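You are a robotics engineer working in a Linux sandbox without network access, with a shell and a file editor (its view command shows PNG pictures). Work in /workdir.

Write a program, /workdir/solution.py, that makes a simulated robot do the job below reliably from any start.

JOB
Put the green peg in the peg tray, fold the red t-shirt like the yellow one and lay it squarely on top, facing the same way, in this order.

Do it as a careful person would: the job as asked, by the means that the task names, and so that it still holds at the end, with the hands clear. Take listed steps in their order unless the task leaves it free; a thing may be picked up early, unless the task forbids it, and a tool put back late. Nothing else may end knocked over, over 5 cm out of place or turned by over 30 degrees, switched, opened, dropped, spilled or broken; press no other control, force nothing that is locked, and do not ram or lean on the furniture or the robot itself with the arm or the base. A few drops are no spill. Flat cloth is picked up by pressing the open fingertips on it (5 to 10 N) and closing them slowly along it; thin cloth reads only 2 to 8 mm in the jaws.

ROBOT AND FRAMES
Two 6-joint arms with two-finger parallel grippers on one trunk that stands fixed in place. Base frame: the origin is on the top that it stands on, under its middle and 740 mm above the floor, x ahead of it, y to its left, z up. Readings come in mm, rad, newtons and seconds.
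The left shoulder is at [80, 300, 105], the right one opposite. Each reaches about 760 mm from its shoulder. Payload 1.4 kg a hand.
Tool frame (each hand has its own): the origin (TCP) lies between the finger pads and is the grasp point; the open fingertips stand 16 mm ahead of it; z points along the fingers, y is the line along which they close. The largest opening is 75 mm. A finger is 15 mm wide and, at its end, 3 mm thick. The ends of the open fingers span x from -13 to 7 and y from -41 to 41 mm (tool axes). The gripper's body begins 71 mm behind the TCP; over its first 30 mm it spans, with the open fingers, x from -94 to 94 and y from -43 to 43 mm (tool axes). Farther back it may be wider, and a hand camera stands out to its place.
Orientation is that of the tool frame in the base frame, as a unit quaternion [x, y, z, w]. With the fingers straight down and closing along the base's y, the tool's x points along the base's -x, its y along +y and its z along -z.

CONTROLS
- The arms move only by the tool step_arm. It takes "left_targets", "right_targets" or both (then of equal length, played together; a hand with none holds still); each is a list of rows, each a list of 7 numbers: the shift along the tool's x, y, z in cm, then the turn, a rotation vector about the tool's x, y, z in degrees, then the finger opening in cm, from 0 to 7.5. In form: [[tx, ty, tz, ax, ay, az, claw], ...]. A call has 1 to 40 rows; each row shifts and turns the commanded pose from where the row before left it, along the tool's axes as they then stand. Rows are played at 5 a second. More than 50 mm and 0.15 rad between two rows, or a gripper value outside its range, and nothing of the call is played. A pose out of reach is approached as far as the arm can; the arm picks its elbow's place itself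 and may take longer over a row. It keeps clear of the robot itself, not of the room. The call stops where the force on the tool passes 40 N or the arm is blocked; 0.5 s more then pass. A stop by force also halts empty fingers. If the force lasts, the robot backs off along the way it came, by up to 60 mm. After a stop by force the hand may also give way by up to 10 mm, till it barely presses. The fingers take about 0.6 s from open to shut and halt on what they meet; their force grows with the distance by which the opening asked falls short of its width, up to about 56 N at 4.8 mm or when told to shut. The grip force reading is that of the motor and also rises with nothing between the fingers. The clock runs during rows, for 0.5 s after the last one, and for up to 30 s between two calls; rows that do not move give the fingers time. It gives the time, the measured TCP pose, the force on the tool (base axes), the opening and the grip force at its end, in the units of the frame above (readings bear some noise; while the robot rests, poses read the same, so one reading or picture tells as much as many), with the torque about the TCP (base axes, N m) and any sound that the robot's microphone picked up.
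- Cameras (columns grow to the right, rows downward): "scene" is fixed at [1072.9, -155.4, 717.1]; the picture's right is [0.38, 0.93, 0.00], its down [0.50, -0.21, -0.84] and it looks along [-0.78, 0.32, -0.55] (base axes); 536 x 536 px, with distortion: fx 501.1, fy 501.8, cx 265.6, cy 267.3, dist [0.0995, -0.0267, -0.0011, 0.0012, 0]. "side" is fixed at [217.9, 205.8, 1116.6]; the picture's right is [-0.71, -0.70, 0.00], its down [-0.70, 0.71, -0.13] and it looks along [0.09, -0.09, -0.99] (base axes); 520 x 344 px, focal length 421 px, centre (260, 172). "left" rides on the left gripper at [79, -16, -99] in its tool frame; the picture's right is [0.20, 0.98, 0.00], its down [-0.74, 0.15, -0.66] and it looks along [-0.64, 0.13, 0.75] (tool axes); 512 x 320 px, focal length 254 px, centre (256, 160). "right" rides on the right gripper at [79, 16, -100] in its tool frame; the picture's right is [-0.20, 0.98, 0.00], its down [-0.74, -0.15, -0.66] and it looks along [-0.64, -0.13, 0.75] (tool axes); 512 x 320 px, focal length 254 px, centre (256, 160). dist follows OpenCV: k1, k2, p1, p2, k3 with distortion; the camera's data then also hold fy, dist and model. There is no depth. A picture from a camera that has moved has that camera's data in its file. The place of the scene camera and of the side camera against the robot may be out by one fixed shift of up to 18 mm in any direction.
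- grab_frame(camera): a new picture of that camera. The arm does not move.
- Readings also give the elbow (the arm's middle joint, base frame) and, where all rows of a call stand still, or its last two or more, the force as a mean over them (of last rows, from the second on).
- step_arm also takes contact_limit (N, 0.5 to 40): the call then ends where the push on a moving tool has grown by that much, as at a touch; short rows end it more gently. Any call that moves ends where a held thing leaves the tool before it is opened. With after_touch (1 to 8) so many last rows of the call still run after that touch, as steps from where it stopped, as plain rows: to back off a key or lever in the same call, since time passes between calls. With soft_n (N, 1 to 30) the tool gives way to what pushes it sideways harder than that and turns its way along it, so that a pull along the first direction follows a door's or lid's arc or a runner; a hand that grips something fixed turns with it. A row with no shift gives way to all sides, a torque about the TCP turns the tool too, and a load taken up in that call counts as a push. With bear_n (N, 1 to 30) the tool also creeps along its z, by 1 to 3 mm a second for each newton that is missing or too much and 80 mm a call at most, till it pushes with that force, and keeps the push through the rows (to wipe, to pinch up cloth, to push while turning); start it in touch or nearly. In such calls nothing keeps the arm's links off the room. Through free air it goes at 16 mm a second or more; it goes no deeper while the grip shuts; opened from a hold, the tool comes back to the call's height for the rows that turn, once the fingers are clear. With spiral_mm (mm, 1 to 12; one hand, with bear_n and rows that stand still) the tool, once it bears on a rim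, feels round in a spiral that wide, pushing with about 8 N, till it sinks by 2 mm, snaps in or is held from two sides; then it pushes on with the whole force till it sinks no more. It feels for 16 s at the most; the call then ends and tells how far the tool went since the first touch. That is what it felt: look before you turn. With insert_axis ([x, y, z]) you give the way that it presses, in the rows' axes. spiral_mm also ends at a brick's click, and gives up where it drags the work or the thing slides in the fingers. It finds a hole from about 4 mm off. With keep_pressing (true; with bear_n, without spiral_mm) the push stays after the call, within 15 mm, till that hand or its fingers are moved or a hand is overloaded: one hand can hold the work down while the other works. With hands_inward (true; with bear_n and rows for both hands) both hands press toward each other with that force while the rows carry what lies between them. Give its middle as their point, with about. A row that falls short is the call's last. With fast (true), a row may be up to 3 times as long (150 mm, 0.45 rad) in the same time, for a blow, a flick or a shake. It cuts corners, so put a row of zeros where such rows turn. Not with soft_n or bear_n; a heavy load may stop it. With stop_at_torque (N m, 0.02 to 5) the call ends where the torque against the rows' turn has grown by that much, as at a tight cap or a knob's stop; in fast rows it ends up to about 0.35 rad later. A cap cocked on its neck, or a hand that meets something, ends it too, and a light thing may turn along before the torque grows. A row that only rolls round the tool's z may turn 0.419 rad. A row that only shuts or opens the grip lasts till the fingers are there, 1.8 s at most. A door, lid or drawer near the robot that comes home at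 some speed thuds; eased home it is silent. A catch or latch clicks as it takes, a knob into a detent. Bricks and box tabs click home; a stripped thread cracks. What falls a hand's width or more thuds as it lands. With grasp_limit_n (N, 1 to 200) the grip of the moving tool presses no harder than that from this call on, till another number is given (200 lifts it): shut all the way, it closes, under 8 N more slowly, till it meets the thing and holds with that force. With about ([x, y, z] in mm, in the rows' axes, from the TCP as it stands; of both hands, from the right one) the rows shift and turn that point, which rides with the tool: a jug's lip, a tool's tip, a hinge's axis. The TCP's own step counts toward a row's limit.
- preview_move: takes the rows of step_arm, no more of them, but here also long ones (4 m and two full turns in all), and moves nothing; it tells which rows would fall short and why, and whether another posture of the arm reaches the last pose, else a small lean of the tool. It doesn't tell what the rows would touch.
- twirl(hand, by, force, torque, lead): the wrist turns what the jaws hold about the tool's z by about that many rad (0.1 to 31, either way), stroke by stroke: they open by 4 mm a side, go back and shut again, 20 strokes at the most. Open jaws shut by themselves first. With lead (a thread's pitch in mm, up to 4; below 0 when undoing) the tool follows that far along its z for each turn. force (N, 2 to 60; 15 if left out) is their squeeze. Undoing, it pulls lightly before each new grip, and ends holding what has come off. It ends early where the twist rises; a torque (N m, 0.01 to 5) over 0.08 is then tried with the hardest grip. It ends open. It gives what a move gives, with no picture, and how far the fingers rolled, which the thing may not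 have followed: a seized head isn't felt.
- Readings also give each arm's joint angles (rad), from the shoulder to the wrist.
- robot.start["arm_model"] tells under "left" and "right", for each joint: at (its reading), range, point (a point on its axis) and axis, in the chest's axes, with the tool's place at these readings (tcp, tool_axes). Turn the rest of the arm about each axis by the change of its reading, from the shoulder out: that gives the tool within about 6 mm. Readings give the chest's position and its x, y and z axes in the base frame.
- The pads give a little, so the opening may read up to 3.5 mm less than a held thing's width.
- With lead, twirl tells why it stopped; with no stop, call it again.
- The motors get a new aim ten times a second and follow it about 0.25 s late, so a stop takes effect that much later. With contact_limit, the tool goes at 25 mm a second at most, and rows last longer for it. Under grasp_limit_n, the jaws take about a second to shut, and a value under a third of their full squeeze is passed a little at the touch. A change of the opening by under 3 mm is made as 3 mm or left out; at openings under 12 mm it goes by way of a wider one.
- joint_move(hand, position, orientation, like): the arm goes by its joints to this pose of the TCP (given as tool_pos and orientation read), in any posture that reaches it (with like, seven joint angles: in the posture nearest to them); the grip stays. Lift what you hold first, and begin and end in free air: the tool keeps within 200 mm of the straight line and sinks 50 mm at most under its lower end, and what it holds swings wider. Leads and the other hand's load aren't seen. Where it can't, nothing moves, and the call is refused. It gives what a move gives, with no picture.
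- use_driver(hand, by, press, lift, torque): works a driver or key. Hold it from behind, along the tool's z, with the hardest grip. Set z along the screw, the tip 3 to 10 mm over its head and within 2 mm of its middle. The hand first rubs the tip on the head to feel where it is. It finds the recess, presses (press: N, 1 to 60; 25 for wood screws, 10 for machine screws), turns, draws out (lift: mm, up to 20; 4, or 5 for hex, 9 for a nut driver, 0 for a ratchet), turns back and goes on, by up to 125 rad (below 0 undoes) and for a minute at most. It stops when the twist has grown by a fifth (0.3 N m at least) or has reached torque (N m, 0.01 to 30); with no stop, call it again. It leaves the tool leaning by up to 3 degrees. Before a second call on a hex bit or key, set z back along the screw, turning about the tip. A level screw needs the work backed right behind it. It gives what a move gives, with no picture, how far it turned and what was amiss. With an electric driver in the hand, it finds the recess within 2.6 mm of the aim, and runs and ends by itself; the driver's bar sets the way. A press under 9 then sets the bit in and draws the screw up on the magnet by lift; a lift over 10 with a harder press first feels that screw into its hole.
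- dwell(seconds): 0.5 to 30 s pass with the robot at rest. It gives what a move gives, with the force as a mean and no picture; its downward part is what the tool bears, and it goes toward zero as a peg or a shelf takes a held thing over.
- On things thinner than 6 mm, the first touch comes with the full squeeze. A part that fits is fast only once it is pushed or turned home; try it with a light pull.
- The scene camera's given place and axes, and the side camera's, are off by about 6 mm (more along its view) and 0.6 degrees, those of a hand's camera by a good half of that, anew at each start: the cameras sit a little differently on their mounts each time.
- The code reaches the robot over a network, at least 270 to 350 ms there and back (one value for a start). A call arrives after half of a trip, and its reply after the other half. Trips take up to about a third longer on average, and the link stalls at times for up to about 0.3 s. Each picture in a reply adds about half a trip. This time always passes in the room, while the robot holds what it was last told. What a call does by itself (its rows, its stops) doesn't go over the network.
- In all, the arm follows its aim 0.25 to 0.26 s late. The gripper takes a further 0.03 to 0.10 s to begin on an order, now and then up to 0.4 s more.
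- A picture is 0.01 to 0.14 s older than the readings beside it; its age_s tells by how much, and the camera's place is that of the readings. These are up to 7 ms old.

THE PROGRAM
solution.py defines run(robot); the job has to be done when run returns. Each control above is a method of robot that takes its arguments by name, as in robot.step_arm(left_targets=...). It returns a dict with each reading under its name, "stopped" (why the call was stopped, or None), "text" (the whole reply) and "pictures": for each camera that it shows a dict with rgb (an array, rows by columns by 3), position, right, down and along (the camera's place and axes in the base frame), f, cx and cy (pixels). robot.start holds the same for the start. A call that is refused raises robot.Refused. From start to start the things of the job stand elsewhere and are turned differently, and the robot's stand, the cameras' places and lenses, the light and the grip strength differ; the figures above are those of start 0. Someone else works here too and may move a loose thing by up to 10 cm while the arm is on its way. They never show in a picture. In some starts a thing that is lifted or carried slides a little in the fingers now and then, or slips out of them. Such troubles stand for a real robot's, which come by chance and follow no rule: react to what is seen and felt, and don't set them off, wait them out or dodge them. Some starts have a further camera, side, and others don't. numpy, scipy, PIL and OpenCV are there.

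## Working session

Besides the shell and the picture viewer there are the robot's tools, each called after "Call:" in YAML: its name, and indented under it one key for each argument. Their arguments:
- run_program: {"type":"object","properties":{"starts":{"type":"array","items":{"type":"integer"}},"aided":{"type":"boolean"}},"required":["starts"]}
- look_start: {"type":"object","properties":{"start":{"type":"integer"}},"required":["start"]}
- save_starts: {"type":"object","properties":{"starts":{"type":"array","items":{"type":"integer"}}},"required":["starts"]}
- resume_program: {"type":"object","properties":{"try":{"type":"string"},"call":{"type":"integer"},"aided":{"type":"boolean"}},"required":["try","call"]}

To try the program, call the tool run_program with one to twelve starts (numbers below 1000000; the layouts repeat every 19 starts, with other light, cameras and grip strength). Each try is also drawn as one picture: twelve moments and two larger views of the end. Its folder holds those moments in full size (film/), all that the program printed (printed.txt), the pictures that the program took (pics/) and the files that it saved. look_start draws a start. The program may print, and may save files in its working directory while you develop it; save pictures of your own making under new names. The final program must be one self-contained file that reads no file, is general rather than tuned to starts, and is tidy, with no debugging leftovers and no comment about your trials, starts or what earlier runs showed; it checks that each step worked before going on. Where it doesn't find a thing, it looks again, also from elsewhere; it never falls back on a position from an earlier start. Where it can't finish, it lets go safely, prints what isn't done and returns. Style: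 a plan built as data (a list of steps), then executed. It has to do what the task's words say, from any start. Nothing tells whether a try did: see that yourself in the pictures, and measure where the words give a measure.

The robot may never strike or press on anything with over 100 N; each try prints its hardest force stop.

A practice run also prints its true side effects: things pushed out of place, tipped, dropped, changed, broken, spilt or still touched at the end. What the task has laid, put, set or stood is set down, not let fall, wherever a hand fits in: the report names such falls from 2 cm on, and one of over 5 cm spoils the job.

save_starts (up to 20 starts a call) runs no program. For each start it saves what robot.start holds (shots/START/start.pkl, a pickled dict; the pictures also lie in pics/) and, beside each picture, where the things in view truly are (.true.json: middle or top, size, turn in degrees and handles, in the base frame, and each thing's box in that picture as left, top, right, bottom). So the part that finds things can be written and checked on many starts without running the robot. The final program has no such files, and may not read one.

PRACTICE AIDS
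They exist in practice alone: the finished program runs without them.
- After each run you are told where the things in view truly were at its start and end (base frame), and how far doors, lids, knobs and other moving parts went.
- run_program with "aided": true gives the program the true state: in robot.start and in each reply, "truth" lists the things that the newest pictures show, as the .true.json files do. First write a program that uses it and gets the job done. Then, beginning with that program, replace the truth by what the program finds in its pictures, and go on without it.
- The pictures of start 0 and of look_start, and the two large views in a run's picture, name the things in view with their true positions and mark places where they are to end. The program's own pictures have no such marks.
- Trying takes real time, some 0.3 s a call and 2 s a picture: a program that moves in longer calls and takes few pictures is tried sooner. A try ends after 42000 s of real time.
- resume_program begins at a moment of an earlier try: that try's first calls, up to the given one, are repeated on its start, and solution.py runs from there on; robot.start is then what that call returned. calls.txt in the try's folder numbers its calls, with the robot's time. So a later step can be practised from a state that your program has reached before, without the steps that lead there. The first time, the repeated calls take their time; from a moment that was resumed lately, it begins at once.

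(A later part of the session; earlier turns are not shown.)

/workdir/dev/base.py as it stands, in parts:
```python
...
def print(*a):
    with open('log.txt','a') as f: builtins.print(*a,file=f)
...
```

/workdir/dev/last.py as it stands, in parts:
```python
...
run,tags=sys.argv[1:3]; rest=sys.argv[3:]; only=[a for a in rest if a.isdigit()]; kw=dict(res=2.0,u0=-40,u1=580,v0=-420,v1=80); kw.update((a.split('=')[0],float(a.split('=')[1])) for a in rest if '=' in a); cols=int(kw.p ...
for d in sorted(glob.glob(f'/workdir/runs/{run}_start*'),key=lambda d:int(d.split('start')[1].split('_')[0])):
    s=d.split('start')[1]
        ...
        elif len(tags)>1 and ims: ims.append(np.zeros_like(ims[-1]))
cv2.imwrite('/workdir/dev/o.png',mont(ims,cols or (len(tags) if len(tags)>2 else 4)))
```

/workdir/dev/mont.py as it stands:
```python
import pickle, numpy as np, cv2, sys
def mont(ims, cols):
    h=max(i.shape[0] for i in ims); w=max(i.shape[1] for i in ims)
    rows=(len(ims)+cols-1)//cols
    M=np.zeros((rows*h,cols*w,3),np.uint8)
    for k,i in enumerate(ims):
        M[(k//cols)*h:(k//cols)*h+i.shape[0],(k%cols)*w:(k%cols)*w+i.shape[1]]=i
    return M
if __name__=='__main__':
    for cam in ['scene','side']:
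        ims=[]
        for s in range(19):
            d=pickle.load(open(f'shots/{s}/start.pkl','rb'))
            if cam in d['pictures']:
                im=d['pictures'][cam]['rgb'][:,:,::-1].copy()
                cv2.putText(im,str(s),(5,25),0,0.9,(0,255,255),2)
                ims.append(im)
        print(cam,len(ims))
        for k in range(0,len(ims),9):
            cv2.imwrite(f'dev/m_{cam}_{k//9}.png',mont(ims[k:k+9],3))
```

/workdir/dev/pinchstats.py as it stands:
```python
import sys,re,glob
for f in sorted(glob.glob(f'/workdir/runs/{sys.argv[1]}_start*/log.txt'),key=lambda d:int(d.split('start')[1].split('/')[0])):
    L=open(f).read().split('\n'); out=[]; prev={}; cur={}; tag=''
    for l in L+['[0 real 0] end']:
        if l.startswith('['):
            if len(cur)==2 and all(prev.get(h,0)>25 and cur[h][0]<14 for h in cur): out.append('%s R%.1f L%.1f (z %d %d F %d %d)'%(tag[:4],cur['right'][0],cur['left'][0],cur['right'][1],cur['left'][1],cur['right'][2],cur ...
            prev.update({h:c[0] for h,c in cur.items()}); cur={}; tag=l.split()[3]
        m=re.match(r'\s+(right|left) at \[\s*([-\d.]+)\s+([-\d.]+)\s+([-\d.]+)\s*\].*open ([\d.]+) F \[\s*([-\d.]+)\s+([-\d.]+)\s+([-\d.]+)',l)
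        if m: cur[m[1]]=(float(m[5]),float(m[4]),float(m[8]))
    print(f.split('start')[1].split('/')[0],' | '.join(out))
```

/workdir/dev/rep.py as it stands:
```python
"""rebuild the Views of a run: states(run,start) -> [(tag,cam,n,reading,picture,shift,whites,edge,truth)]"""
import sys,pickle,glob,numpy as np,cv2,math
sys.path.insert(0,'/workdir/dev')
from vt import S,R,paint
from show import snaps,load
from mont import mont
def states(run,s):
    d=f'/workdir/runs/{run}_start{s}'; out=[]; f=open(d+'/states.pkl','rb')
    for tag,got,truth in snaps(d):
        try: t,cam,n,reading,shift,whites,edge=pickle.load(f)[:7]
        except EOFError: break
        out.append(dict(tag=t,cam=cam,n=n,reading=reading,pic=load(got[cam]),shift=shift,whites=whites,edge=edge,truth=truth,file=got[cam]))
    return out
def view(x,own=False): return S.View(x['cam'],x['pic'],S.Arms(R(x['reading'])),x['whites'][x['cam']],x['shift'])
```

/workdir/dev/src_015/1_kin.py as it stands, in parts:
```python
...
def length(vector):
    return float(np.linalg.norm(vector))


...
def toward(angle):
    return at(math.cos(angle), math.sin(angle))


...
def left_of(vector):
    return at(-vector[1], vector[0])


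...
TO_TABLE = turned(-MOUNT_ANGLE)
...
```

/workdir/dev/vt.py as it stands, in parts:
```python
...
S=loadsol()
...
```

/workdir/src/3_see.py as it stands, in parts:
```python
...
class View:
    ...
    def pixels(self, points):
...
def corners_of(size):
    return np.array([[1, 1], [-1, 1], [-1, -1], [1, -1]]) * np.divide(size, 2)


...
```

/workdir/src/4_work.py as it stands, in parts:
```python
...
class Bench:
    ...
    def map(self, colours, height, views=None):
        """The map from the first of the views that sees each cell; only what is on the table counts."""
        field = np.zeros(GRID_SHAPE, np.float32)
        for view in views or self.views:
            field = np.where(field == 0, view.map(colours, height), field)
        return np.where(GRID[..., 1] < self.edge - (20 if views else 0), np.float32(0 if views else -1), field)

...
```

Call:
run_program:
  starts: [57,58,59,60,61,62,63,64,66,67,68,71]
  aided: true

```text
start 57: the program ran to its end; ended at 237 s after 91 calls; force stops 0; side effects: none; picture: runs/016_start57/film.png
truly, at the start (base frame, mm): green peg middle [252.0, -82.0, 8.0], turned 65.0 degrees; peg tray top [421.0, 533.0, 5.0], turned 42.0 degrees; red t-shirt middle [318.0, 105.0, 26.0], its own corners (two of the hem, then the upper outer ends) [[306.0, 119.0, 1.0], [310.0, 52.0, 1.0], [313.0, 10.0, 5.0], [293.0, 200.0, 1.0]], the middle of its top edge [266.0, 2.0, 1.0], 24% lying open; folded yellow t-shirt middle [606.0, 292.0, 31.0], turned 46.0 degrees; folded blue t-shirt middle [605.0, 289.0, 10.0], turned 43.0 degrees; peg tray middle [421.0, 533.0, 15.0], turned 42.0 degrees; blue peg middle [410.0, 552.0, 13.0], turned 45.0 degrees
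truly, at the end (base frame, mm): green peg middle [445.0, 516.0, 13.0], turned -138.0 degrees; peg tray top [426.0, 527.0, 5.0], turned 42.0 degrees; red t-shirt middle [603.0, 289.0, 53.0], its own corners (two of the hem, then the upper outer ends) [[536.0, 333.0, 45.0], [565.0, 342.0, 43.0], [587.0, 259.0, 43.0], [587.0, 350.0, 57.0]], the middle of its top edge [513.0, 379.0, 43.0], 30% lying open; blue peg middle [414.0, 548.0, 13.0], turned 44.0 degrees; peg tray middle [426.0, 527.0, 15.0], turned 42.0 degrees

start 58: the program ran to its end; ended at 227 s after 86 calls; force stops 0; side effects: none; picture: runs/016_start58/film.png
truly, at the start (base frame, mm): green peg middle [206.0, -194.0, 8.0], turned 13.0 degrees; peg tray top [354.0, 400.0, 5.0], turned 45.0 degrees; red t-shirt middle [334.0, 126.0, 26.0], its own corners (two of the hem, then the upper outer ends) [[331.0, 145.0, 1.0], [298.0, 87.0, 1.0], [278.0, 50.0, 5.0], [365.0, 220.0, 1.0]], the middle of its top edge [235.0, 68.0, 1.0], 24% lying open; peg tray middle [354.0, 400.0, 15.0], turned 45.0 degrees; blue peg middle [342.0, 420.0, 13.0], turned 48.0 degrees; folded yellow t-shirt middle [573.0, 264.0, 31.0], turned 41.0 degrees; folded blue t-shirt middle [575.0, 263.0, 10.0], turned 38.0 degrees
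truly, at the end (base frame, mm): green peg middle [363.0, 392.0, 13.0], turned -134.0 degrees; peg tray top [354.0, 400.0, 5.0], turned 45.0 degrees; red t-shirt middle [585.0, 266.0, 54.0], its own corners (two of the hem, then the upper outer ends) [[469.0, 286.0, 49.0], [524.0, 297.0, 50.0], [491.0, 277.0, 52.0], [616.0, 269.0, 43.0]], the middle of its top edge [501.0, 352.0, 46.0], 28% lying open; blue peg middle [342.0, 420.0, 13.0], turned 48.0 degrees; peg tray middle [354.0, 400.0, 15.0], turned 45.0 degrees

start 59: the program ran to its end; ended at 241 s after 90 calls; force stops 0; side effects: none; picture: runs/016_start59/film.png
truly, at the start (base frame, mm): green peg middle [263.0, -172.0, 8.0], turned -179.0 degrees; peg tray top [401.0, 439.0, 5.0], turned 61.0 degrees; red t-shirt middle [369.0, 138.0, 26.0], its own corners (two of the hem, then the upper outer ends) [[369.0, 157.0, 1.0], [328.0, 104.0, 1.0], [302.0, 70.0, 5.0], [414.0, 226.0, 1.0]], the middle of its top edge [262.0, 95.0, 1.0], 24% lying open; peg tray middle [401.0, 439.0, 15.0], turned 61.0 degrees; blue peg middle [384.0, 454.0, 13.0], turned 64.0 degrees; folded yellow t-shirt middle [663.0, 351.0, 31.0], turned 50.0 degrees; folded blue t-shirt middle [658.0, 347.0, 10.0], turned 47.0 degrees
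truly, at the end (base frame, mm): green peg middle [416.0, 431.0, 13.0], turned 58.0 degrees; peg tray top [401.0, 439.0, 5.0], turned 61.0 degrees; red t-shirt middle [677.0, 335.0, 54.0], its own corners (two of the hem, then the upper outer ends) [[567.0, 384.0, 43.0], [626.0, 389.0, 43.0], [628.0, 281.0, 43.0], [646.0, 381.0, 54.0]], the middle of its top edge [622.0, 439.0, 43.0], 26% lying open; blue peg middle [384.0, 454.0, 13.0], turned 64.0 degrees; peg tray middle [401.0, 439.0, 15.0], turned 61.0 degrees

start 60: the program ran to its end; ended at 234 s after 90 calls; force stops 0; side effects: none; picture: runs/016_start60/film.png
truly, at the start (base frame, mm): green peg middle [315.0, -24.0, 8.0], turned 12.0 degrees; peg tray top [390.0, 568.0, 5.0], turned 9.0 degrees; red t-shirt middle [294.0, 173.0, 26.0], its own corners (two of the hem, then the upper outer ends) [[281.0, 187.0, 1.0], [284.0, 121.0, 1.0], [287.0, 78.0, 5.0], [270.0, 269.0, 1.0]], the middle of its top edge [241.0, 71.0, 1.0], 24% lying open; peg tray middle [390.0, 568.0, 15.0], turned 9.0 degrees; folded yellow t-shirt middle [660.0, 421.0, 31.0], turned 41.0 degrees; folded blue t-shirt middle [661.0, 420.0, 10.0], turned 39.0 degrees; blue peg middle [391.0, 590.0, 13.0], turned 12.0 degrees
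truly, at the end (base frame, mm): green peg middle [395.0, 549.0, 13.0], turned 6.0 degrees; peg tray top [390.0, 566.0, 5.0], turned 8.0 degrees; red t-shirt middle [677.0, 407.0, 55.0], its own corners (two of the hem, then the upper outer ends) [[609.0, 393.0, 51.0], [626.0, 455.0, 45.0], [601.0, 393.0, 42.0], [663.0, 424.0, 51.0]], the middle of its top edge [608.0, 502.0, 43.0], 28% lying open; blue peg middle [391.0, 589.0, 13.0], turned 11.0 degrees; peg tray middle [390.0, 566.0, 15.0], turned 8.0 degrees

start 61: the program ran to its end; ended at 240 s after 92 calls; force stops 0; side effects: none; picture: runs/016_start61/film.png
truly, at the start (base frame, mm): green peg middle [235.0, -58.0, 8.0], turned 9.0 degrees; peg tray top [349.0, 503.0, 5.0], turned 50.0 degrees; red t-shirt middle [322.0, 81.0, 26.0], its own corners (two of the hem, then the upper outer ends) [[316.0, 99.0, 1.0], [296.0, 35.0, 1.0], [283.0, -5.0, 5.0], [333.0, 179.0, 1.0]], the middle of its top edge [237.0, 4.0, 1.0], 24% lying open; peg tray middle [349.0, 503.0, 15.0], turned 50.0 degrees; folded yellow t-shirt middle [615.0, 364.0, 31.0], turned 46.0 degrees; folded blue t-shirt middle [614.0, 361.0, 10.0], turned 43.0 degrees; blue peg middle [336.0, 521.0, 13.0], turned 53.0 degrees
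truly, at the end (base frame, mm): green peg middle [361.0, 492.0, 13.0], turned 50.0 degrees; peg tray top [350.0, 503.0, 5.0], turned 50.0 degrees; red t-shirt middle [625.0, 385.0, 54.0], its own corners (two of the hem, then the upper outer ends) [[555.0, 455.0, 44.0], [588.0, 449.0, 59.0], [570.0, 365.0, 51.0], [641.0, 431.0, 42.0]], the middle of its top edge [507.0, 415.0, 50.0], 25% lying open; blue peg middle [336.0, 521.0, 13.0], turned 53.0 degrees; peg tray middle [350.0, 503.0, 15.0], turned 50.0 degrees

start 62: the program ran to its end; ended at 218 s after 84 calls; force stops 0; side effects: none; picture: runs/016_start62/film.png
truly, at the start (base frame, mm): green peg middle [181.0, -95.0, 8.0], turned 174.0 degrees; peg tray top [321.0, 423.0, 5.0], turned 76.0 degrees; red t-shirt middle [230.0, 71.0, 26.0], its own corners (two of the hem, then the upper outer ends) [[219.0, 87.0, 1.0], [213.0, 20.0, 1.0], [210.0, -22.0, 5.0], [219.0, 169.0, 1.0]], the middle of its top edge [163.0, -23.0, 1.0], 24% lying open; folded yellow t-shirt middle [541.0, 309.0, 31.0], turned 52.0 degrees; folded blue t-shirt middle [536.0, 304.0, 10.0], turned 50.0 degrees; peg tray middle [321.0, 423.0, 15.0], turned 76.0 degrees; blue peg middle [301.0, 433.0, 13.0], turned 79.0 degrees
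truly, at the end (base frame, mm): green peg middle [325.0, 430.0, 13.0], turned -104.0 degrees; peg tray top [321.0, 423.0, 5.0], turned 76.0 degrees; red t-shirt middle [626.0, 291.0, 49.0], its own corners (two of the hem, then the upper outer ends) [[662.0, 344.0, 49.0], [643.0, 269.0, 47.0], [595.0, 287.0, 43.0], [617.0, 361.0, 47.0]], the middle of its top edge [524.0, 394.0, 43.0], 33% lying open; blue peg middle [300.0, 434.0, 13.0], turned 79.0 degrees; peg tray middle [321.0, 423.0, 15.0], turned 76.0 degrees

start 63: the program ran to its end; ended at 252 s after 93 calls; force stops 0; side effects: none; picture: runs/016_start63/film.png
truly, at the start (base frame, mm): green peg middle [191.0, -144.0, 8.0], turned 41.0 degrees; peg tray top [422.0, 605.0, 5.0], turned 17.0 degrees; red t-shirt middle [394.0, 234.0, 26.0], its own corners (two of the hem, then the upper outer ends) [[389.0, 253.0, 1.0], [361.0, 192.0, 1.0], [344.0, 153.0, 5.0], [416.0, 331.0, 1.0]], the middle of its top edge [300.0, 168.0, 1.0], 24% lying open; folded yellow t-shirt middle [658.0, 424.0, 31.0], turned 53.0 degrees; folded blue t-shirt middle [652.0, 419.0, 10.0], turned 50.0 degrees; peg tray middle [422.0, 605.0, 15.0], turned 17.0 degrees; blue peg middle [420.0, 627.0, 13.0], turned 20.0 degrees
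truly, at the end (base frame, mm): green peg middle [433.0, 594.0, 13.0], turned -165.0 degrees; peg tray top [422.0, 605.0, 5.0], turned 17.0 degrees; red t-shirt middle [692.0, 422.0, 54.0], its own corners (two of the hem, then the upper outer ends) [[652.0, 481.0, 43.0], [645.0, 505.0, 43.0], [647.0, 429.0, 50.0], [726.0, 477.0, 43.0]], the middle of its top edge [590.0, 488.0, 43.0], 28% lying open; blue peg middle [420.0, 627.0, 13.0], turned 20.0 degrees; peg tray middle [422.0, 605.0, 15.0], turned 17.0 degrees

start 64: the program ran to its end; ended at 264 s after 97 calls; force stops 0; side effects: none; picture: runs/016_start64/film.png
truly, at the start (base frame, mm): green peg middle [225.0, 153.0, 8.0], turned -87.0 degrees; peg tray top [386.0, 538.0, 5.0], turned 30.0 degrees; red t-shirt middle [406.0, 141.0, 26.0], its own corners (two of the hem, then the upper outer ends) [[400.0, 159.0, 1.0], [377.0, 96.0, 1.0], [363.0, 56.0, 5.0], [420.0, 239.0, 1.0]], the middle of its top edge [317.0, 67.0, 1.0], 24% lying open; peg tray middle [386.0, 538.0, 15.0], turned 30.0 degrees; blue peg middle [379.0, 560.0, 13.0], turned 33.0 degrees; folded yellow t-shirt middle [691.0, 381.0, 31.0], turned 52.0 degrees; folded blue t-shirt middle [685.0, 376.0, 10.0], turned 50.0 degrees
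truly, at the end (base frame, mm): green peg middle [382.0, 544.0, 13.0], turned 30.0 degrees; peg tray top [385.0, 539.0, 5.0], turned 30.0 degrees; red t-shirt middle [709.0, 411.0, 44.0], its own corners (two of the hem, then the upper outer ends) [[804.0, 256.0, -30.0], [836.0, 349.0, 2.0], [614.0, 430.0, 57.0], [659.0, 450.0, 43.0]], the middle of its top edge [551.0, 456.0, 45.0], 38% lying open; blue peg middle [375.0, 566.0, 13.0], turned 31.0 degrees; peg tray middle [385.0, 539.0, 15.0], turned 30.0 degrees

start 66: the program ran to its end; ended at 243 s after 91 calls; force stops 0; side effects: none; picture: runs/016_start66/film.png
truly, at the start (base frame, mm): green peg middle [317.0, -69.0, 8.0], turned -4.0 degrees; peg tray top [485.0, 485.0, 5.0], turned 32.0 degrees; red t-shirt middle [353.0, 203.0, 26.0], its own corners (two of the hem, then the upper outer ends) [[342.0, 218.0, 1.0], [336.0, 152.0, 1.0], [334.0, 110.0, 5.0], [341.0, 301.0, 1.0]], the middle of its top edge [287.0, 109.0, 1.0], 24% lying open; peg tray middle [485.0, 485.0, 15.0], turned 32.0 degrees; blue peg middle [477.0, 506.0, 13.0], turned 35.0 degrees; folded yellow t-shirt middle [676.0, 366.0, 31.0], turned 45.0 degrees; folded blue t-shirt middle [675.0, 363.0, 10.0], turned 43.0 degrees
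truly, at the end (base frame, mm): green peg middle [499.0, 463.0, 13.0], turned 36.0 degrees; peg tray top [490.0, 479.0, 5.0], turned 33.0 degrees; red t-shirt middle [679.0, 351.0, 52.0], its own corners (two of the hem, then the upper outer ends) [[598.0, 386.0, 45.0], [631.0, 386.0, 44.0], [650.0, 304.0, 43.0], [659.0, 411.0, 51.0]], the middle of its top edge [584.0, 441.0, 43.0], 28% lying open; blue peg middle [481.0, 501.0, 13.0], turned 35.0 degrees; peg tray middle [490.0, 479.0, 15.0], turned 33.0 degrees

start 67: the program ran to its end; ended at 219 s after 84 calls; force stops 0; side effects: none; picture: runs/016_start67/film.png
truly, at the start (base frame, mm): green peg middle [196.0, -209.0, 8.0], turned 64.0 degrees; peg tray top [485.0, 513.0, 5.0], turned 62.0 degrees; red t-shirt middle [347.0, 131.0, 26.0], its own corners (two of the hem, then the upper outer ends) [[336.0, 147.0, 1.0], [332.0, 80.0, 1.0], [330.0, 38.0, 5.0], [334.0, 229.0, 1.0]], the middle of its top edge [283.0, 36.0, 1.0], 24% lying open; folded yellow t-shirt middle [562.0, 252.0, 31.0], turned 49.0 degrees; folded blue t-shirt middle [558.0, 249.0, 10.0], turned 47.0 degrees; peg tray middle [485.0, 513.0, 15.0], turned 62.0 degrees; blue peg middle [468.0, 528.0, 13.0], turned 65.0 degrees
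truly, at the end (base frame, mm): green peg middle [505.0, 518.0, 14.0], turned -127.0 degrees; peg tray top [487.0, 513.0, 5.0], turned 62.0 degrees; red t-shirt middle [593.0, 256.0, 54.0], its own corners (two of the hem, then the upper outer ends) [[548.0, 315.0, 52.0], [557.0, 312.0, 64.0], [535.0, 285.0, 51.0], [611.0, 299.0, 43.0]], the middle of its top edge [471.0, 311.0, 43.0], 27% lying open; blue peg middle [470.0, 527.0, 13.0], turned 64.0 degrees; peg tray middle [487.0, 513.0, 15.0], turned 62.0 degrees

start 68: the program ran to its end; ended at 263 s after 100 calls; force stops 0; side effects: none; picture: runs/016_start68/film.png
truly, at the start (base frame, mm): green peg middle [171.0, 18.0, 8.0], turned -142.0 degrees; peg tray top [388.0, 495.0, 5.0], turned 28.0 degrees; red t-shirt middle [348.0, 209.0, 26.0], its own corners (two of the hem, then the upper outer ends) [[343.0, 227.0, 1.0], [314.0, 167.0, 1.0], [296.0, 129.0, 5.0], [373.0, 304.0, 1.0]], the middle of its top edge [252.0, 145.0, 1.0], 24% lying open; peg tray middle [388.0, 495.0, 15.0], turned 28.0 degrees; blue peg middle [382.0, 516.0, 13.0], turned 31.0 degrees; folded yellow t-shirt middle [666.0, 438.0, 31.0], turned 51.0 degrees; folded blue t-shirt middle [661.0, 433.0, 10.0], turned 49.0 degrees
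truly, at the end (base frame, mm): green peg middle [391.0, 486.0, 13.0], turned 29.0 degrees; peg tray top [388.0, 495.0, 5.0], turned 28.0 degrees; red t-shirt middle [699.0, 468.0, 54.0], its own corners (two of the hem, then the upper outer ends) [[640.0, 516.0, 44.0], [650.0, 537.0, 45.0], [631.0, 471.0, 56.0], [720.0, 537.0, 44.0]], the middle of its top edge [595.0, 532.0, 43.0], 28% lying open; blue peg middle [382.0, 516.0, 13.0], turned 31.0 degrees; peg tray middle [388.0, 495.0, 15.0], turned 28.0 degrees

start 71: the program ran to its end; ended at 255 s after 98 calls; force stops 0; side effects: none; picture: runs/016_start71/film.png
truly, at the start (base frame, mm): green peg middle [156.0, -32.0, 8.0], turned -65.0 degrees; peg tray top [375.0, 478.0, 5.0], turned 38.0 degrees; red t-shirt middle [390.0, 152.0, 26.0], its own corners (two of the hem, then the upper outer ends) [[387.0, 170.0, 1.0], [355.0, 111.0, 1.0], [336.0, 74.0, 5.0], [419.0, 246.0, 1.0]], the middle of its top edge [293.0, 91.0, 1.0], 24% lying open; peg tray middle [375.0, 478.0, 15.0], turned 38.0 degrees; blue peg middle [365.0, 498.0, 13.0], turned 41.0 degrees; folded yellow t-shirt middle [643.0, 351.0, 31.0], turned 48.0 degrees; folded blue t-shirt middle [640.0, 348.0, 10.0], turned 45.0 degrees
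truly, at the end (base frame, mm): green peg middle [391.0, 459.0, 13.0], turned 37.0 degrees; peg tray top [378.0, 476.0, 5.0], turned 37.0 degrees; red t-shirt middle [659.0, 355.0, 55.0], its own corners (two of the hem, then the upper outer ends) [[551.0, 345.0, 43.0], [593.0, 390.0, 43.0], [590.0, 316.0, 43.0], [654.0, 375.0, 50.0]], the middle of its top edge [580.0, 434.0, 45.0], 26% lying open; blue peg middle [368.0, 497.0, 13.0], turned 41.0 degrees; peg tray middle [378.0, 476.0, 15.0], turned 37.0 degrees
```

```bash
cd /workdir; python3 dev/last.py 016 bare_side,fold_in_half,lay_on_pile 57 59 60 62 66 71 res=1.8 && cp dev/o.png dev/o1.png; python3 dev/last.py 016 bare_side,fold_in_half,lay_on_pile 58 61 63 64 67 68 res=1.8 && cp dev/o.png dev/o2.png; python3 dev/pinchstats.py 016; grep "collar\|SETBACK" runs/016*/log.txt | cut -c1-200
```

```text
57 open R3.1 L4.2 (z 2 0 F 11 11) | bare R3.6 L8.8 (z 12 2 F 7 14) | fold R4.4 L5.2 (z 1 1 F 13 13) | lay_ R5.5 L6.0 (z 13 6 F 10 16)
58 open R3.3 L7.0 (z 3 1 F 12 14) | bare R4.3 L6.9 (z 3 2 F 8 15) | fold R4.2 L4.0 (z 0 3 F 10 14) | lay_ R7.8 L6.1 (z 0 9 F 20 8)
59 open R5.9 L5.9 (z 0 -1 F 11 12) | bare R3.0 L7.0 (z 6 2 F 7 12) | fold R4.8 L4.8 (z -1 1 F 10 11) | lay_ R4.8 L5.2 (z 5 7 F 12 15)
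60 open R5.5 L4.4 (z 5 -1 F 12 14) | bare R4.4 L5.9 (z 7 2 F 8 15) | fold R3.3 L4.1 (z 1 2 F 12 11) | lay_ R5.5 L6.7 (z 9 5 F 6 8)
61 open R3.8 L4.5 (z 1 0 F 11 11) | bare R3.1 L6.3 (z 10 1 F 7 14) | fold R3.5 L4.5 (z 0 1 F 10 12) | lay_ R4.9 L5.9 (z 7 10 F 15 5)
62 open R5.0 L5.0 (z 2 -2 F 12 9) | bare R3.0 L6.3 (z 4 0 F 8 12) | fold R4.3 L3.0 (z 0 0 F 12 11) | lay_ R5.9 L4.3 (z 5 4 F 13 15)
63 open R3.4 L4.5 (z 0 -1 F 10 14) | bare R2.9 L4.9 (z 3 2 F 6 15) | fold R4.0 L3.6 (z 0 2 F 11 13) | lay_ R3.6 L4.8 (z -1 6 F 11 9)
64 open R5.8 L5.6 (z 7 1 F 12 15) | bare R3.6 L4.9 (z 22 2 F 9 15) | fold R4.0 L4.0 (z 3 4 F 14 16) | lay_ R4.9 L3.8 (z 18 5 F 16 14)
66 open R5.2 L6.2 (z 5 2 F 13 12) | bare R4.0 L6.2 (z 15 0 F 7 12) | fold R5.2 L3.8 (z 2 2 F 11 13) | lay_ R7.0 L5.2 (z 18 8 F 9 11)
67 open R7.0 L5.8 (z 3 0 F 10 13) | bare R1.9 L6.4 (z 11 3 F 8 14) | fold R3.5 L4.8 (z 0 3 F 9 14) | lay_ R4.8 L5.1 (z 11 8 F 13 10)
68 open R5.8 L6.0 (z 3 0 F 11 13) | bare R4.3 L4.3 (z 3 3 F 8 14) | fold R4.0 L5.0 (z -1 2 F 11 13) | lay_ R4.8 L6.1 (z 0 8 F 11 13)
71 open R4.0 L4.7 (z 2 1 F 10 11) | bare R4.3 L4.3 (z 4 2 F 7 14) | fold R4.0 L4.3 (z 1 3 F 11 13) | lay_ R4.0 L6.8 (z 5 8 F 9 10)
runs/016_start57/log.txt:   collar [ 297.6 -207.5    8. ] -> (array([ 310.3, -218.6,    8. ]), 0.6238577961921692)
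runs/016_start58/log.txt:   collar [ 301.7 -183.3    8. ] -> (array([ 302.6, -169.3,    8. ]), 0.2929961383342743)
runs/016_start59/log.txt:   collar [ 300.8 -217.     8. ] -> (array([ 302.9, -215.1,    8. ]), 0.5957357287406921)
runs/016_start60/log.txt:   collar [ 294.3 -219.3    8. ] -> (array([ 300.3, -219.8,    8. ]), 0.5847380757331848)
runs/016_start61/log.txt:   collar [ 308.2 -213.8    8. ] -> (array([ 305.8, -219.7,    8. ]), 0.5187966823577881)
runs/016_start62/log.txt:   collar [ 297.  -224.8    8. ] -> (array([ 301. , -244.8,    8. ]), 0.8062381744384766)
runs/016_start63/log.txt:   collar [ 292.3 -202.2    8. ] -> (array([ 299.8, -212.7,    8. ]), 0.7001641392707825)
runs/016_start64/log.txt:   SETBACK stopped in row 17 (left hand): the arm was blocked (hand on something outside); the commanded pose is now the measured one
runs/016_start64/log.txt:   collar [ 308.1 -252.8    8. ] -> (array([ 340.4, -233.4,    8. ]), 0.3142777979373932)
runs/016_start66/log.txt:   collar [ 311.6 -229.9    8. ] -> (array([ 323.8, -226.5,    8. ]), 0.34302186965942383)
runs/016_start67/log.txt:   collar [ 299.2 -196.     8. ] -> (array([ 303. , -189.9,    8. ]), 0.06591333448886871)
runs/016_start68/log.txt:   collar [ 299.7 -217.6    8. ] -> (array([ 308.8, -228.4,    8. ]), 0.4630430340766907)
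runs/016_start71/log.txt:   collar [ 293.1 -210.5    8. ] -> (array([ 293.1, -210.5,    8. ]), 0.5459758043289185)
```

View /workdir/dev/o1.png

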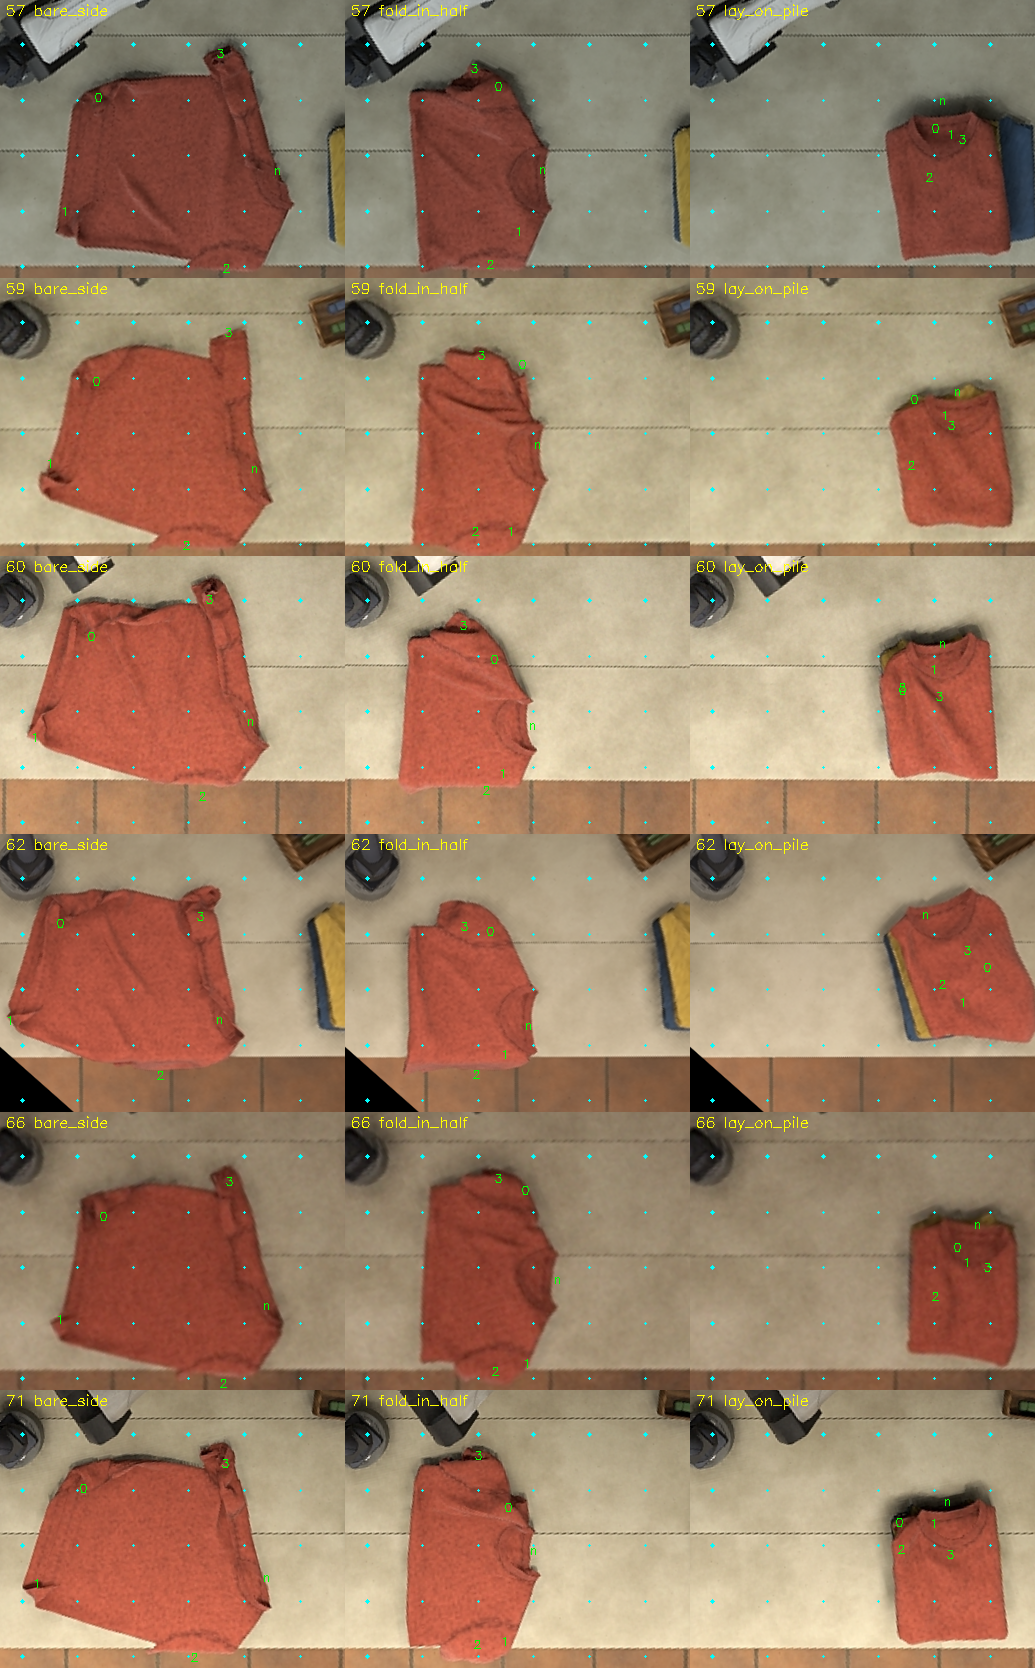

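View /workdir/dev/o2.png

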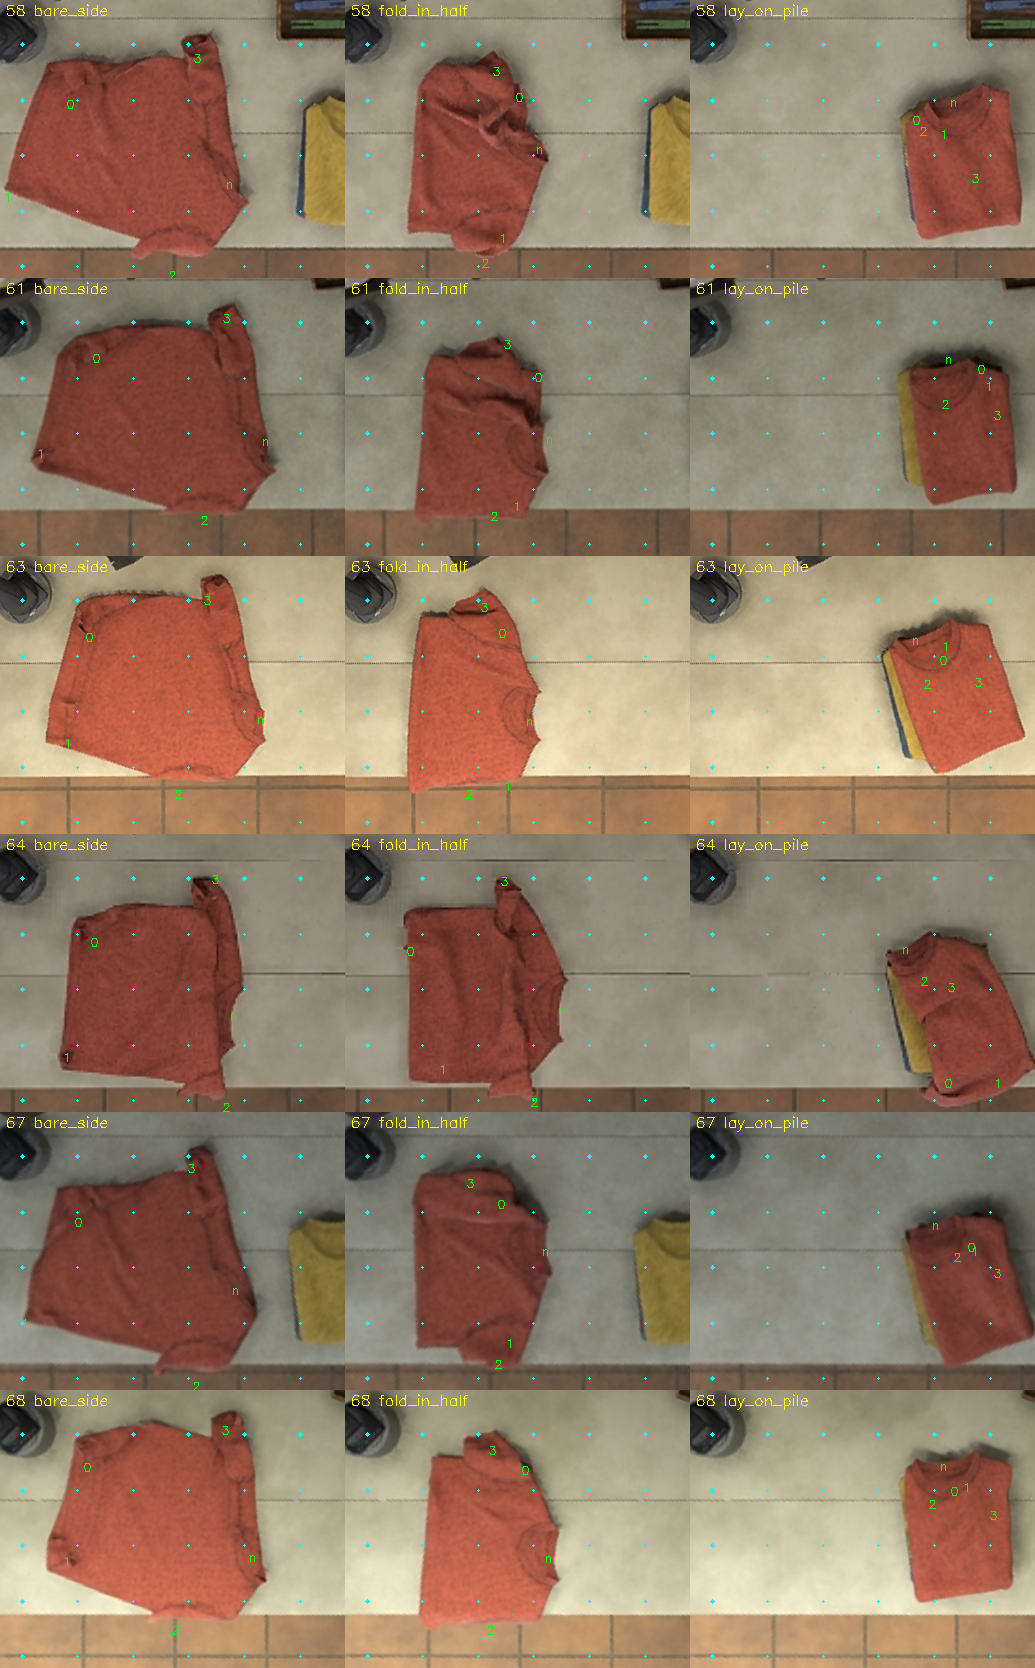

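```bash
cd /workdir; cat > dev/fin.py <<'EOF'
"""python3 dev/fin.py RUN: packet against the pile, after laying and at the end"""
import sys; sys.path.insert(0,'/workdir/dev')
from rep import *
run=sys.argv[1]; only=sys.argv[2:]; ims=[]
for d in sorted(glob.glob(f'/workdir/runs/{run}_start*'),key=lambda d:int(d.split('start')[1])):
    s=d.split('start')[1]
    if only and s not in only: continue
    st=states(run,s); side=[x for x in st if x['cam']=='side']
    names=[x['tag'] for x in side]
    if 'lay_on_pile' not in names: continue
    lay=[x for x in side if x['tag']=='lay_on_pile'][-1]; end=side[-1]; sc=[x for x in st if x['cam']=='scene']
    line=f'{s:>4}'
    for x in (lay,end):
        T=x['truth']; r=T['red t-shirt']; c=S.TO_TABLE@r['centre']; cs=np.array([S.TO_TABLE@p for p in r['corners']])
        Vv,Uu=np.meshgrid(np.arange(c[1]+160,c[1]-160,-1.),np.arange(c[0]-150,c[0]+150,1.),indexing='ij'); v=view(x)
        im=cv2.remap(v.picture['rgb'][:,:,::-1].copy(),v.pixels(np.dstack([Uu,Vv,0*Uu+55])),None,cv2.INTER_CUBIC); im=np.uint8(np.clip(im*(170/np.percentile(im,80)),0,255))
        px=lambda p:(int(p[0]-c[0]+150),int(c[1]+160-p[1]))
        cv2.polylines(im,[np.array([px(p) for p in cs])],True,(0,255,0),1)
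        if x is lay:
            y=T['folded yellow t-shirt']; yc=S.TO_TABLE@y['centre']; a=math.radians(y['yaw']+45); up=S.toward(a); rt=-S.left_of(up)
            cv2.polylines(im,[np.array([px(yc+p[0]*up+p[1]*rt) for p in S.corners_of((229,189))])],True,(0,255,255),1)
            e=[S.length((cs[i]-cs[i-1])[:2]) for i in range(4)]; n=S.TO_TABLE@r['neck']
            line+=' size %3d x %3d top %d off (%+3d %+3d) edges -u %+3d +u %+3d low %+3d high %+3d neck %+3d yaw %d'%(min(e[:2]),max(e[:2]),r['top_z'],(c-yc)@rt,(c-yc)@up,-((cs-yc)@rt).min()-94,((cs-yc)@rt).max()-94,-((cs-yc)@up).min()-114,((cs-yc)@up).max()-114,(n-c)@rt,y['yaw']+45)
        cv2.putText(im,s,(5,15),0,0.5,(0,255,255),1); ims.append(im)
    if sc:
        x=sc[-1]; v=view(x); p=v.pixels(c[None])[0]; im=cv2.getRectSubPix(v.picture['rgb'][:,:,::-1].copy(),(225,240),tuple(map(float,p))); im=cv2.resize(im,(300,320),interpolation=cv2.INTER_CUBIC)
        ims.append(np.uint8(np.clip(im*(170/np.percentile(im,80)),0,255)))
    else: ims.append(ims[-1]*0)
    print(line)
cv2.imwrite('/workdir/dev/o.png',mont(ims,6))
EOF
python3 dev/fin.py 016; grep "   pile " runs/016*/log.txt | cut -c10-150
```

```text
  57 size 178 x 213 top 79 off ( -4 -11) edges -u  +7 +u  -7 low  +0 high -14 neck  +7 yaw 97
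  58 size 162 x 223 top 77 off ( +7  -9) edges -u -17 +u  -1 low  +4 high  +0 neck  +0 yaw 96
  59 size 170 x 226 top 85 off ( -5 -27) edges -u  -2 +u -12 low +18 high -20 neck +33 yaw 100
  60 size 171 x 224 top 82 off ( +0 -19) edges -u  -8 +u  -2 low +11 high -14 neck +15 yaw 95
  61 size 146 x 187 top 78 off (+23 -19) edges -u -28 +u  +9 low +12 high -18 neck -36 yaw 93
  62 size 194 x 247 top 75 off (+31 -30) edges -u  -2 +u +32 low +26 high -11 neck -26 yaw 104
  63 size 163 x 197 top 73 off (+17 -12) edges -u -14 +u +16 low +12 high -14 neck -31 yaw 103
  64 size 187 x 259 top 86 off (+19 -31) edges -u  -5 +u +43 low +74 high  -7 neck -74 yaw 101
  66 size 176 x 217 top 71 off ( +1 -38) edges -u  -5 +u  -5 low +28 high -38 neck +18 yaw 89
  67 size 157 x 208 top 80 off (+18 -23) edges -u -16 +u  +9 low +22 high -10 neck -47 yaw 102
  68 size 155 x 204 top 80 off ( +8 -13) edges -u -21 +u  +9 low  +9 high  -9 neck -11 yaw 96
  71 size 177 x 216 top 79 off (-11 -11) edges -u  +6 +u -11 low  +2 high -13 neck +19 yaw 96
start57/log.txt:   pile [ 648. -238.   42.] 95 true []
start57/log.txt:   pile [ 644. -218.   42.] 95 true [([635, -222, 31], 91.0), ([632, -223, 10], 88.0)]
start57/log.txt:   pile [ 426. -212.   42.] 95 true [([635, -222, 31], 91.0), ([632, -223, 10], 88.0)]
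start57/log.txt:   pile [ 532. -232.   42.] 86 true [([426, -216, 32], 97.0), ([482, -218, 10], 94.0)]
start57/log.txt:   pile [ 636. -210.   42.] 97 true [([426, -216, 32], 97.0), ([482, -218, 10], 94.0)]
start58/log.txt:   pile [ 590. -204.   42.] 85 true []
start58/log.txt:   pile [ 590. -220.   42.] 85 true [([592, -218, 31], 86.0), ([593, -221, 10], 83.0)]
start58/log.txt:   pile [ 436. -218.   42.] 95 true [([592, -218, 31], 86.0), ([593, -221, 10], 83.0)]
start58/log.txt:   pile [ 604. -224.   42.] 89 true [([440, -215, 31], 96.0), ([434, -215, 10], 94.0)]
start59/log.txt:   pile [ 724. -234.   42.] 95 true []
start59/log.txt:   pile [ 716. -218.   42.] 95 true [([717, -221, 31], 95.0), ([711, -220, 10], 92.0)]
start59/log.txt:   pile [ 424. -214.   42.] 98 true [([717, -221, 31], 95.0), ([711, -220, 10], 92.0)]
start59/log.txt:   pile [ 578. -220.   42.] 87 true [([429, -214, 31], 100.0), ([422, -214, 10], 97.0)]
start59/log.txt:   pile [ 720. -222.   42.] 86 true [([429, -214, 31], 100.0), ([422, -214, 10], 97.0)]
start60/log.txt:   pile [ 762. -164.   42.] 88 true []
start60/log.txt:   pile [ 774. -166.   42.] 88 true [([764, -169, 31], 86.0), ([764, -170, 10], 84.0)]
start60/log.txt:   pile [ 410. -170.   42.] 95 true [([764, -169, 31], 86.0), ([764, -170, 10], 84.0)]
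start60/log.txt:   pile [ 600. -178.   42.] 89 true [([409, -175, 31], 95.0), ([404, -175, 10], 92.0)]
start60/log.txt:   pile [ 782. -176.   42.] 91 true [([409, -175, 31], 95.0), ([404, -175, 10], 92.0)]
start61/log.txt:   pile [ 688. -180.   42.] 95 true []
start61/log.txt:   pile [ 682. -184.   42.] 95 true [([692, -177, 31], 91.0), ([689, -179, 10], 88.0)]
start61/log.txt:   pile [ 428. -172.   42.] 95 true [([692, -177, 31], 91.0), ([689, -179, 10], 88.0)]
start61/log.txt:   pile [ 564. -216.   42.] 91 true [([443, -163, 31], 93.0), ([440, -164, 10], 90.0)]
start61/log.txt:   pile [ 684. -176.   42.] 107 true [([443, -163, 31], 93.0), ([440, -164, 10], 90.0)]
start62/log.txt:   pile [ 610. -150.   42.] 98 true []
start62/log.txt:   pile [ 618. -146.   42.] 98 true [([601, -164, 31], 97.0), ([594, -164, 10], 95.0)]
start62/log.txt:   pile [ 424. -160.   42.] 106 true [([601, -164, 31], 97.0), ([594, -164, 10], 95.0)]
start62/log.txt:   pile [ 658. -194.   42.] 86 true [([407, -176, 31], 104.0), ([398, -177, 10], 101.0)]
start63/log.txt:   pile [ 778. -154.   42.] 101 true []
start63/log.txt:   pile [ 778. -168.   42.] 101 true [([765, -165, 31], 98.0), ([757, -165, 10], 95.0)]
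start63/log.txt:   pile [ 414. -168.   42.] 106 true [([765, -165, 31], 98.0), ([757, -165, 10], 95.0)]
start63/log.txt:   pile [ 620. -172.   42.] 100 true [([404, -170, 31], 103.0), ([396, -171, 10], 100.0)]
start63/log.txt:   pile [ 806. -178.   42.] 92 true [([404, -170, 31], 103.0), ([396, -171, 10], 100.0)]
start64/log.txt:   pile [ 754. -214.   42.] 95 true []
start64/log.txt:   pile [ 770. -222.   42.] 95 true [([758, -219, 31], 97.0), ([750, -218, 10], 95.0)]
start64/log.txt:   pile [ 438. -232.   42.] 106 true [([758, -219, 31], 97.0), ([750, -218, 10], 95.0)]
start64/log.txt:   pile [ 634. -272.   42.] 97 true [([422, -227, 31], 101.0), ([413, -228, 10], 98.0)]
start64/log.txt:   pile [ 796. -174.   42.] 100 true [([422, -227, 31], 101.0), ([413, -228, 10], 98.0)]
start66/log.txt:   pile [ 732. -222.   42.] 95 true []
start66/log.txt:   pile [ 726. -236.   42.] 95 true [([737, -219, 31], 90.0), ([734, -221, 10], 88.0)]
start66/log.txt:   pile [ 438. -226.   42.] 88 true [([737, -219, 31], 90.0), ([734, -221, 10], 88.0)]
start66/log.txt:   pile [ 580. -262.   42.] 87 true [([455, -211, 31], 89.0), ([455, -212, 10], 86.0)]
start66/log.txt:   pile [ 718. -232.   42.] 101 true [([455, -211, 31], 89.0), ([455, -212, 10], 86.0)]
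start67/log.txt:   pile [ 578. -212.   42.] 95 true []
start67/log.txt:   pile [ 574. -226.   42.] 95 true [([576, -219, 31], 94.0), ([571, -218, 10], 92.0)]
start67/log.txt:   pile [ 446. -226.   42.] 101 true [([576, -219, 31], 94.0), ([571, -218, 10], 92.0)]
start67/log.txt:   pile [ 586. -242.   42.] 94 true [([450, -218, 31], 102.0), ([442, -218, 10], 99.0)]
start68/log.txt:   pile [ 804. -156.   42.] 101 true []
start68/log.txt:   pile [ 782. -174.   42.] 101 true [([781, -161, 31], 96.0), ([774, -161, 10], 94.0)]
start68/log.txt:   pile [ 420. -176.   42.] 95 true [([781, -161, 31], 96.0), ([774, -161, 10], 94.0)]
start68/log.txt:   pile [ 612. -178.   42.] 94 true [([431, -165, 31], 96.0), ([424, -165, 10], 93.0)]
start68/log.txt:   pile [ 726. -196.   42.] 86 true [([431, -165, 31], 96.0), ([424, -165, 10], 93.0)]
start68/log.txt:   pile [ 764. -182.   42.] 95 true [([431, -165, 31], 96.0), ([424, -165, 10], 93.0)]
start71/log.txt:   pile [ 702. -208.   42.] 93 true []
start71/log.txt:   pile [ 704. -216.   42.] 93 true [([703, -206, 31], 93.0), ([699, -206, 10], 90.0)]
start71/log.txt:   pile [ 420. -232.   42.] 95 true [([703, -206, 31], 93.0), ([699, -206, 10], 90.0)]
start71/log.txt:   pile [ 562. -234.   42.] 90 true [([426, -221, 31], 96.0), ([420, -219, 10], 93.0)]
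start71/log.txt:   pile [ 660. -226.   42.] 91 true [([426, -221, 31], 96.0), ([420, -219, 10], 93.0)]
start71/log.txt:   pile [ 730. -222.   42.] 94 true [([426, -221, 31], 96.0), ([420, -219, 10], 93.0)]/workdir/dev/fin.py:16: RuntimeWarning: divide by zero encountered in scalar divide
  im=cv2.remap(v.picture['rgb'][:,:,::-1].copy(),v.pixels(np.dstack([Uu,Vv,0*Uu+55])),None,cv2.INTER_CUBIC); im=np.uint8(np.clip(im*(170/np.percentile(im,80)),0,255))
/workdir/dev/fin.py:16: RuntimeWarning: invalid value encountered in multiply
  im=cv2.remap(v.picture['rgb'][:,:,::-1].copy(),v.pixels(np.dstack([Uu,Vv,0*Uu+55])),None,cv2.INTER_CUBIC); im=np.uint8(np.clip(im*(170/np.percentile(im,80)),0,255))
/workdir/dev/fin.py:16: RuntimeWarning: invalid value encountered in cast
  im=cv2.remap(v.picture['rgb'][:,:,::-1].copy(),v.pixels(np.dstack([Uu,Vv,0*Uu+55])),None,cv2.INTER_CUBIC); im=np.uint8(np.clip(im*(170/np.percentile(im,80)),0,255))
```

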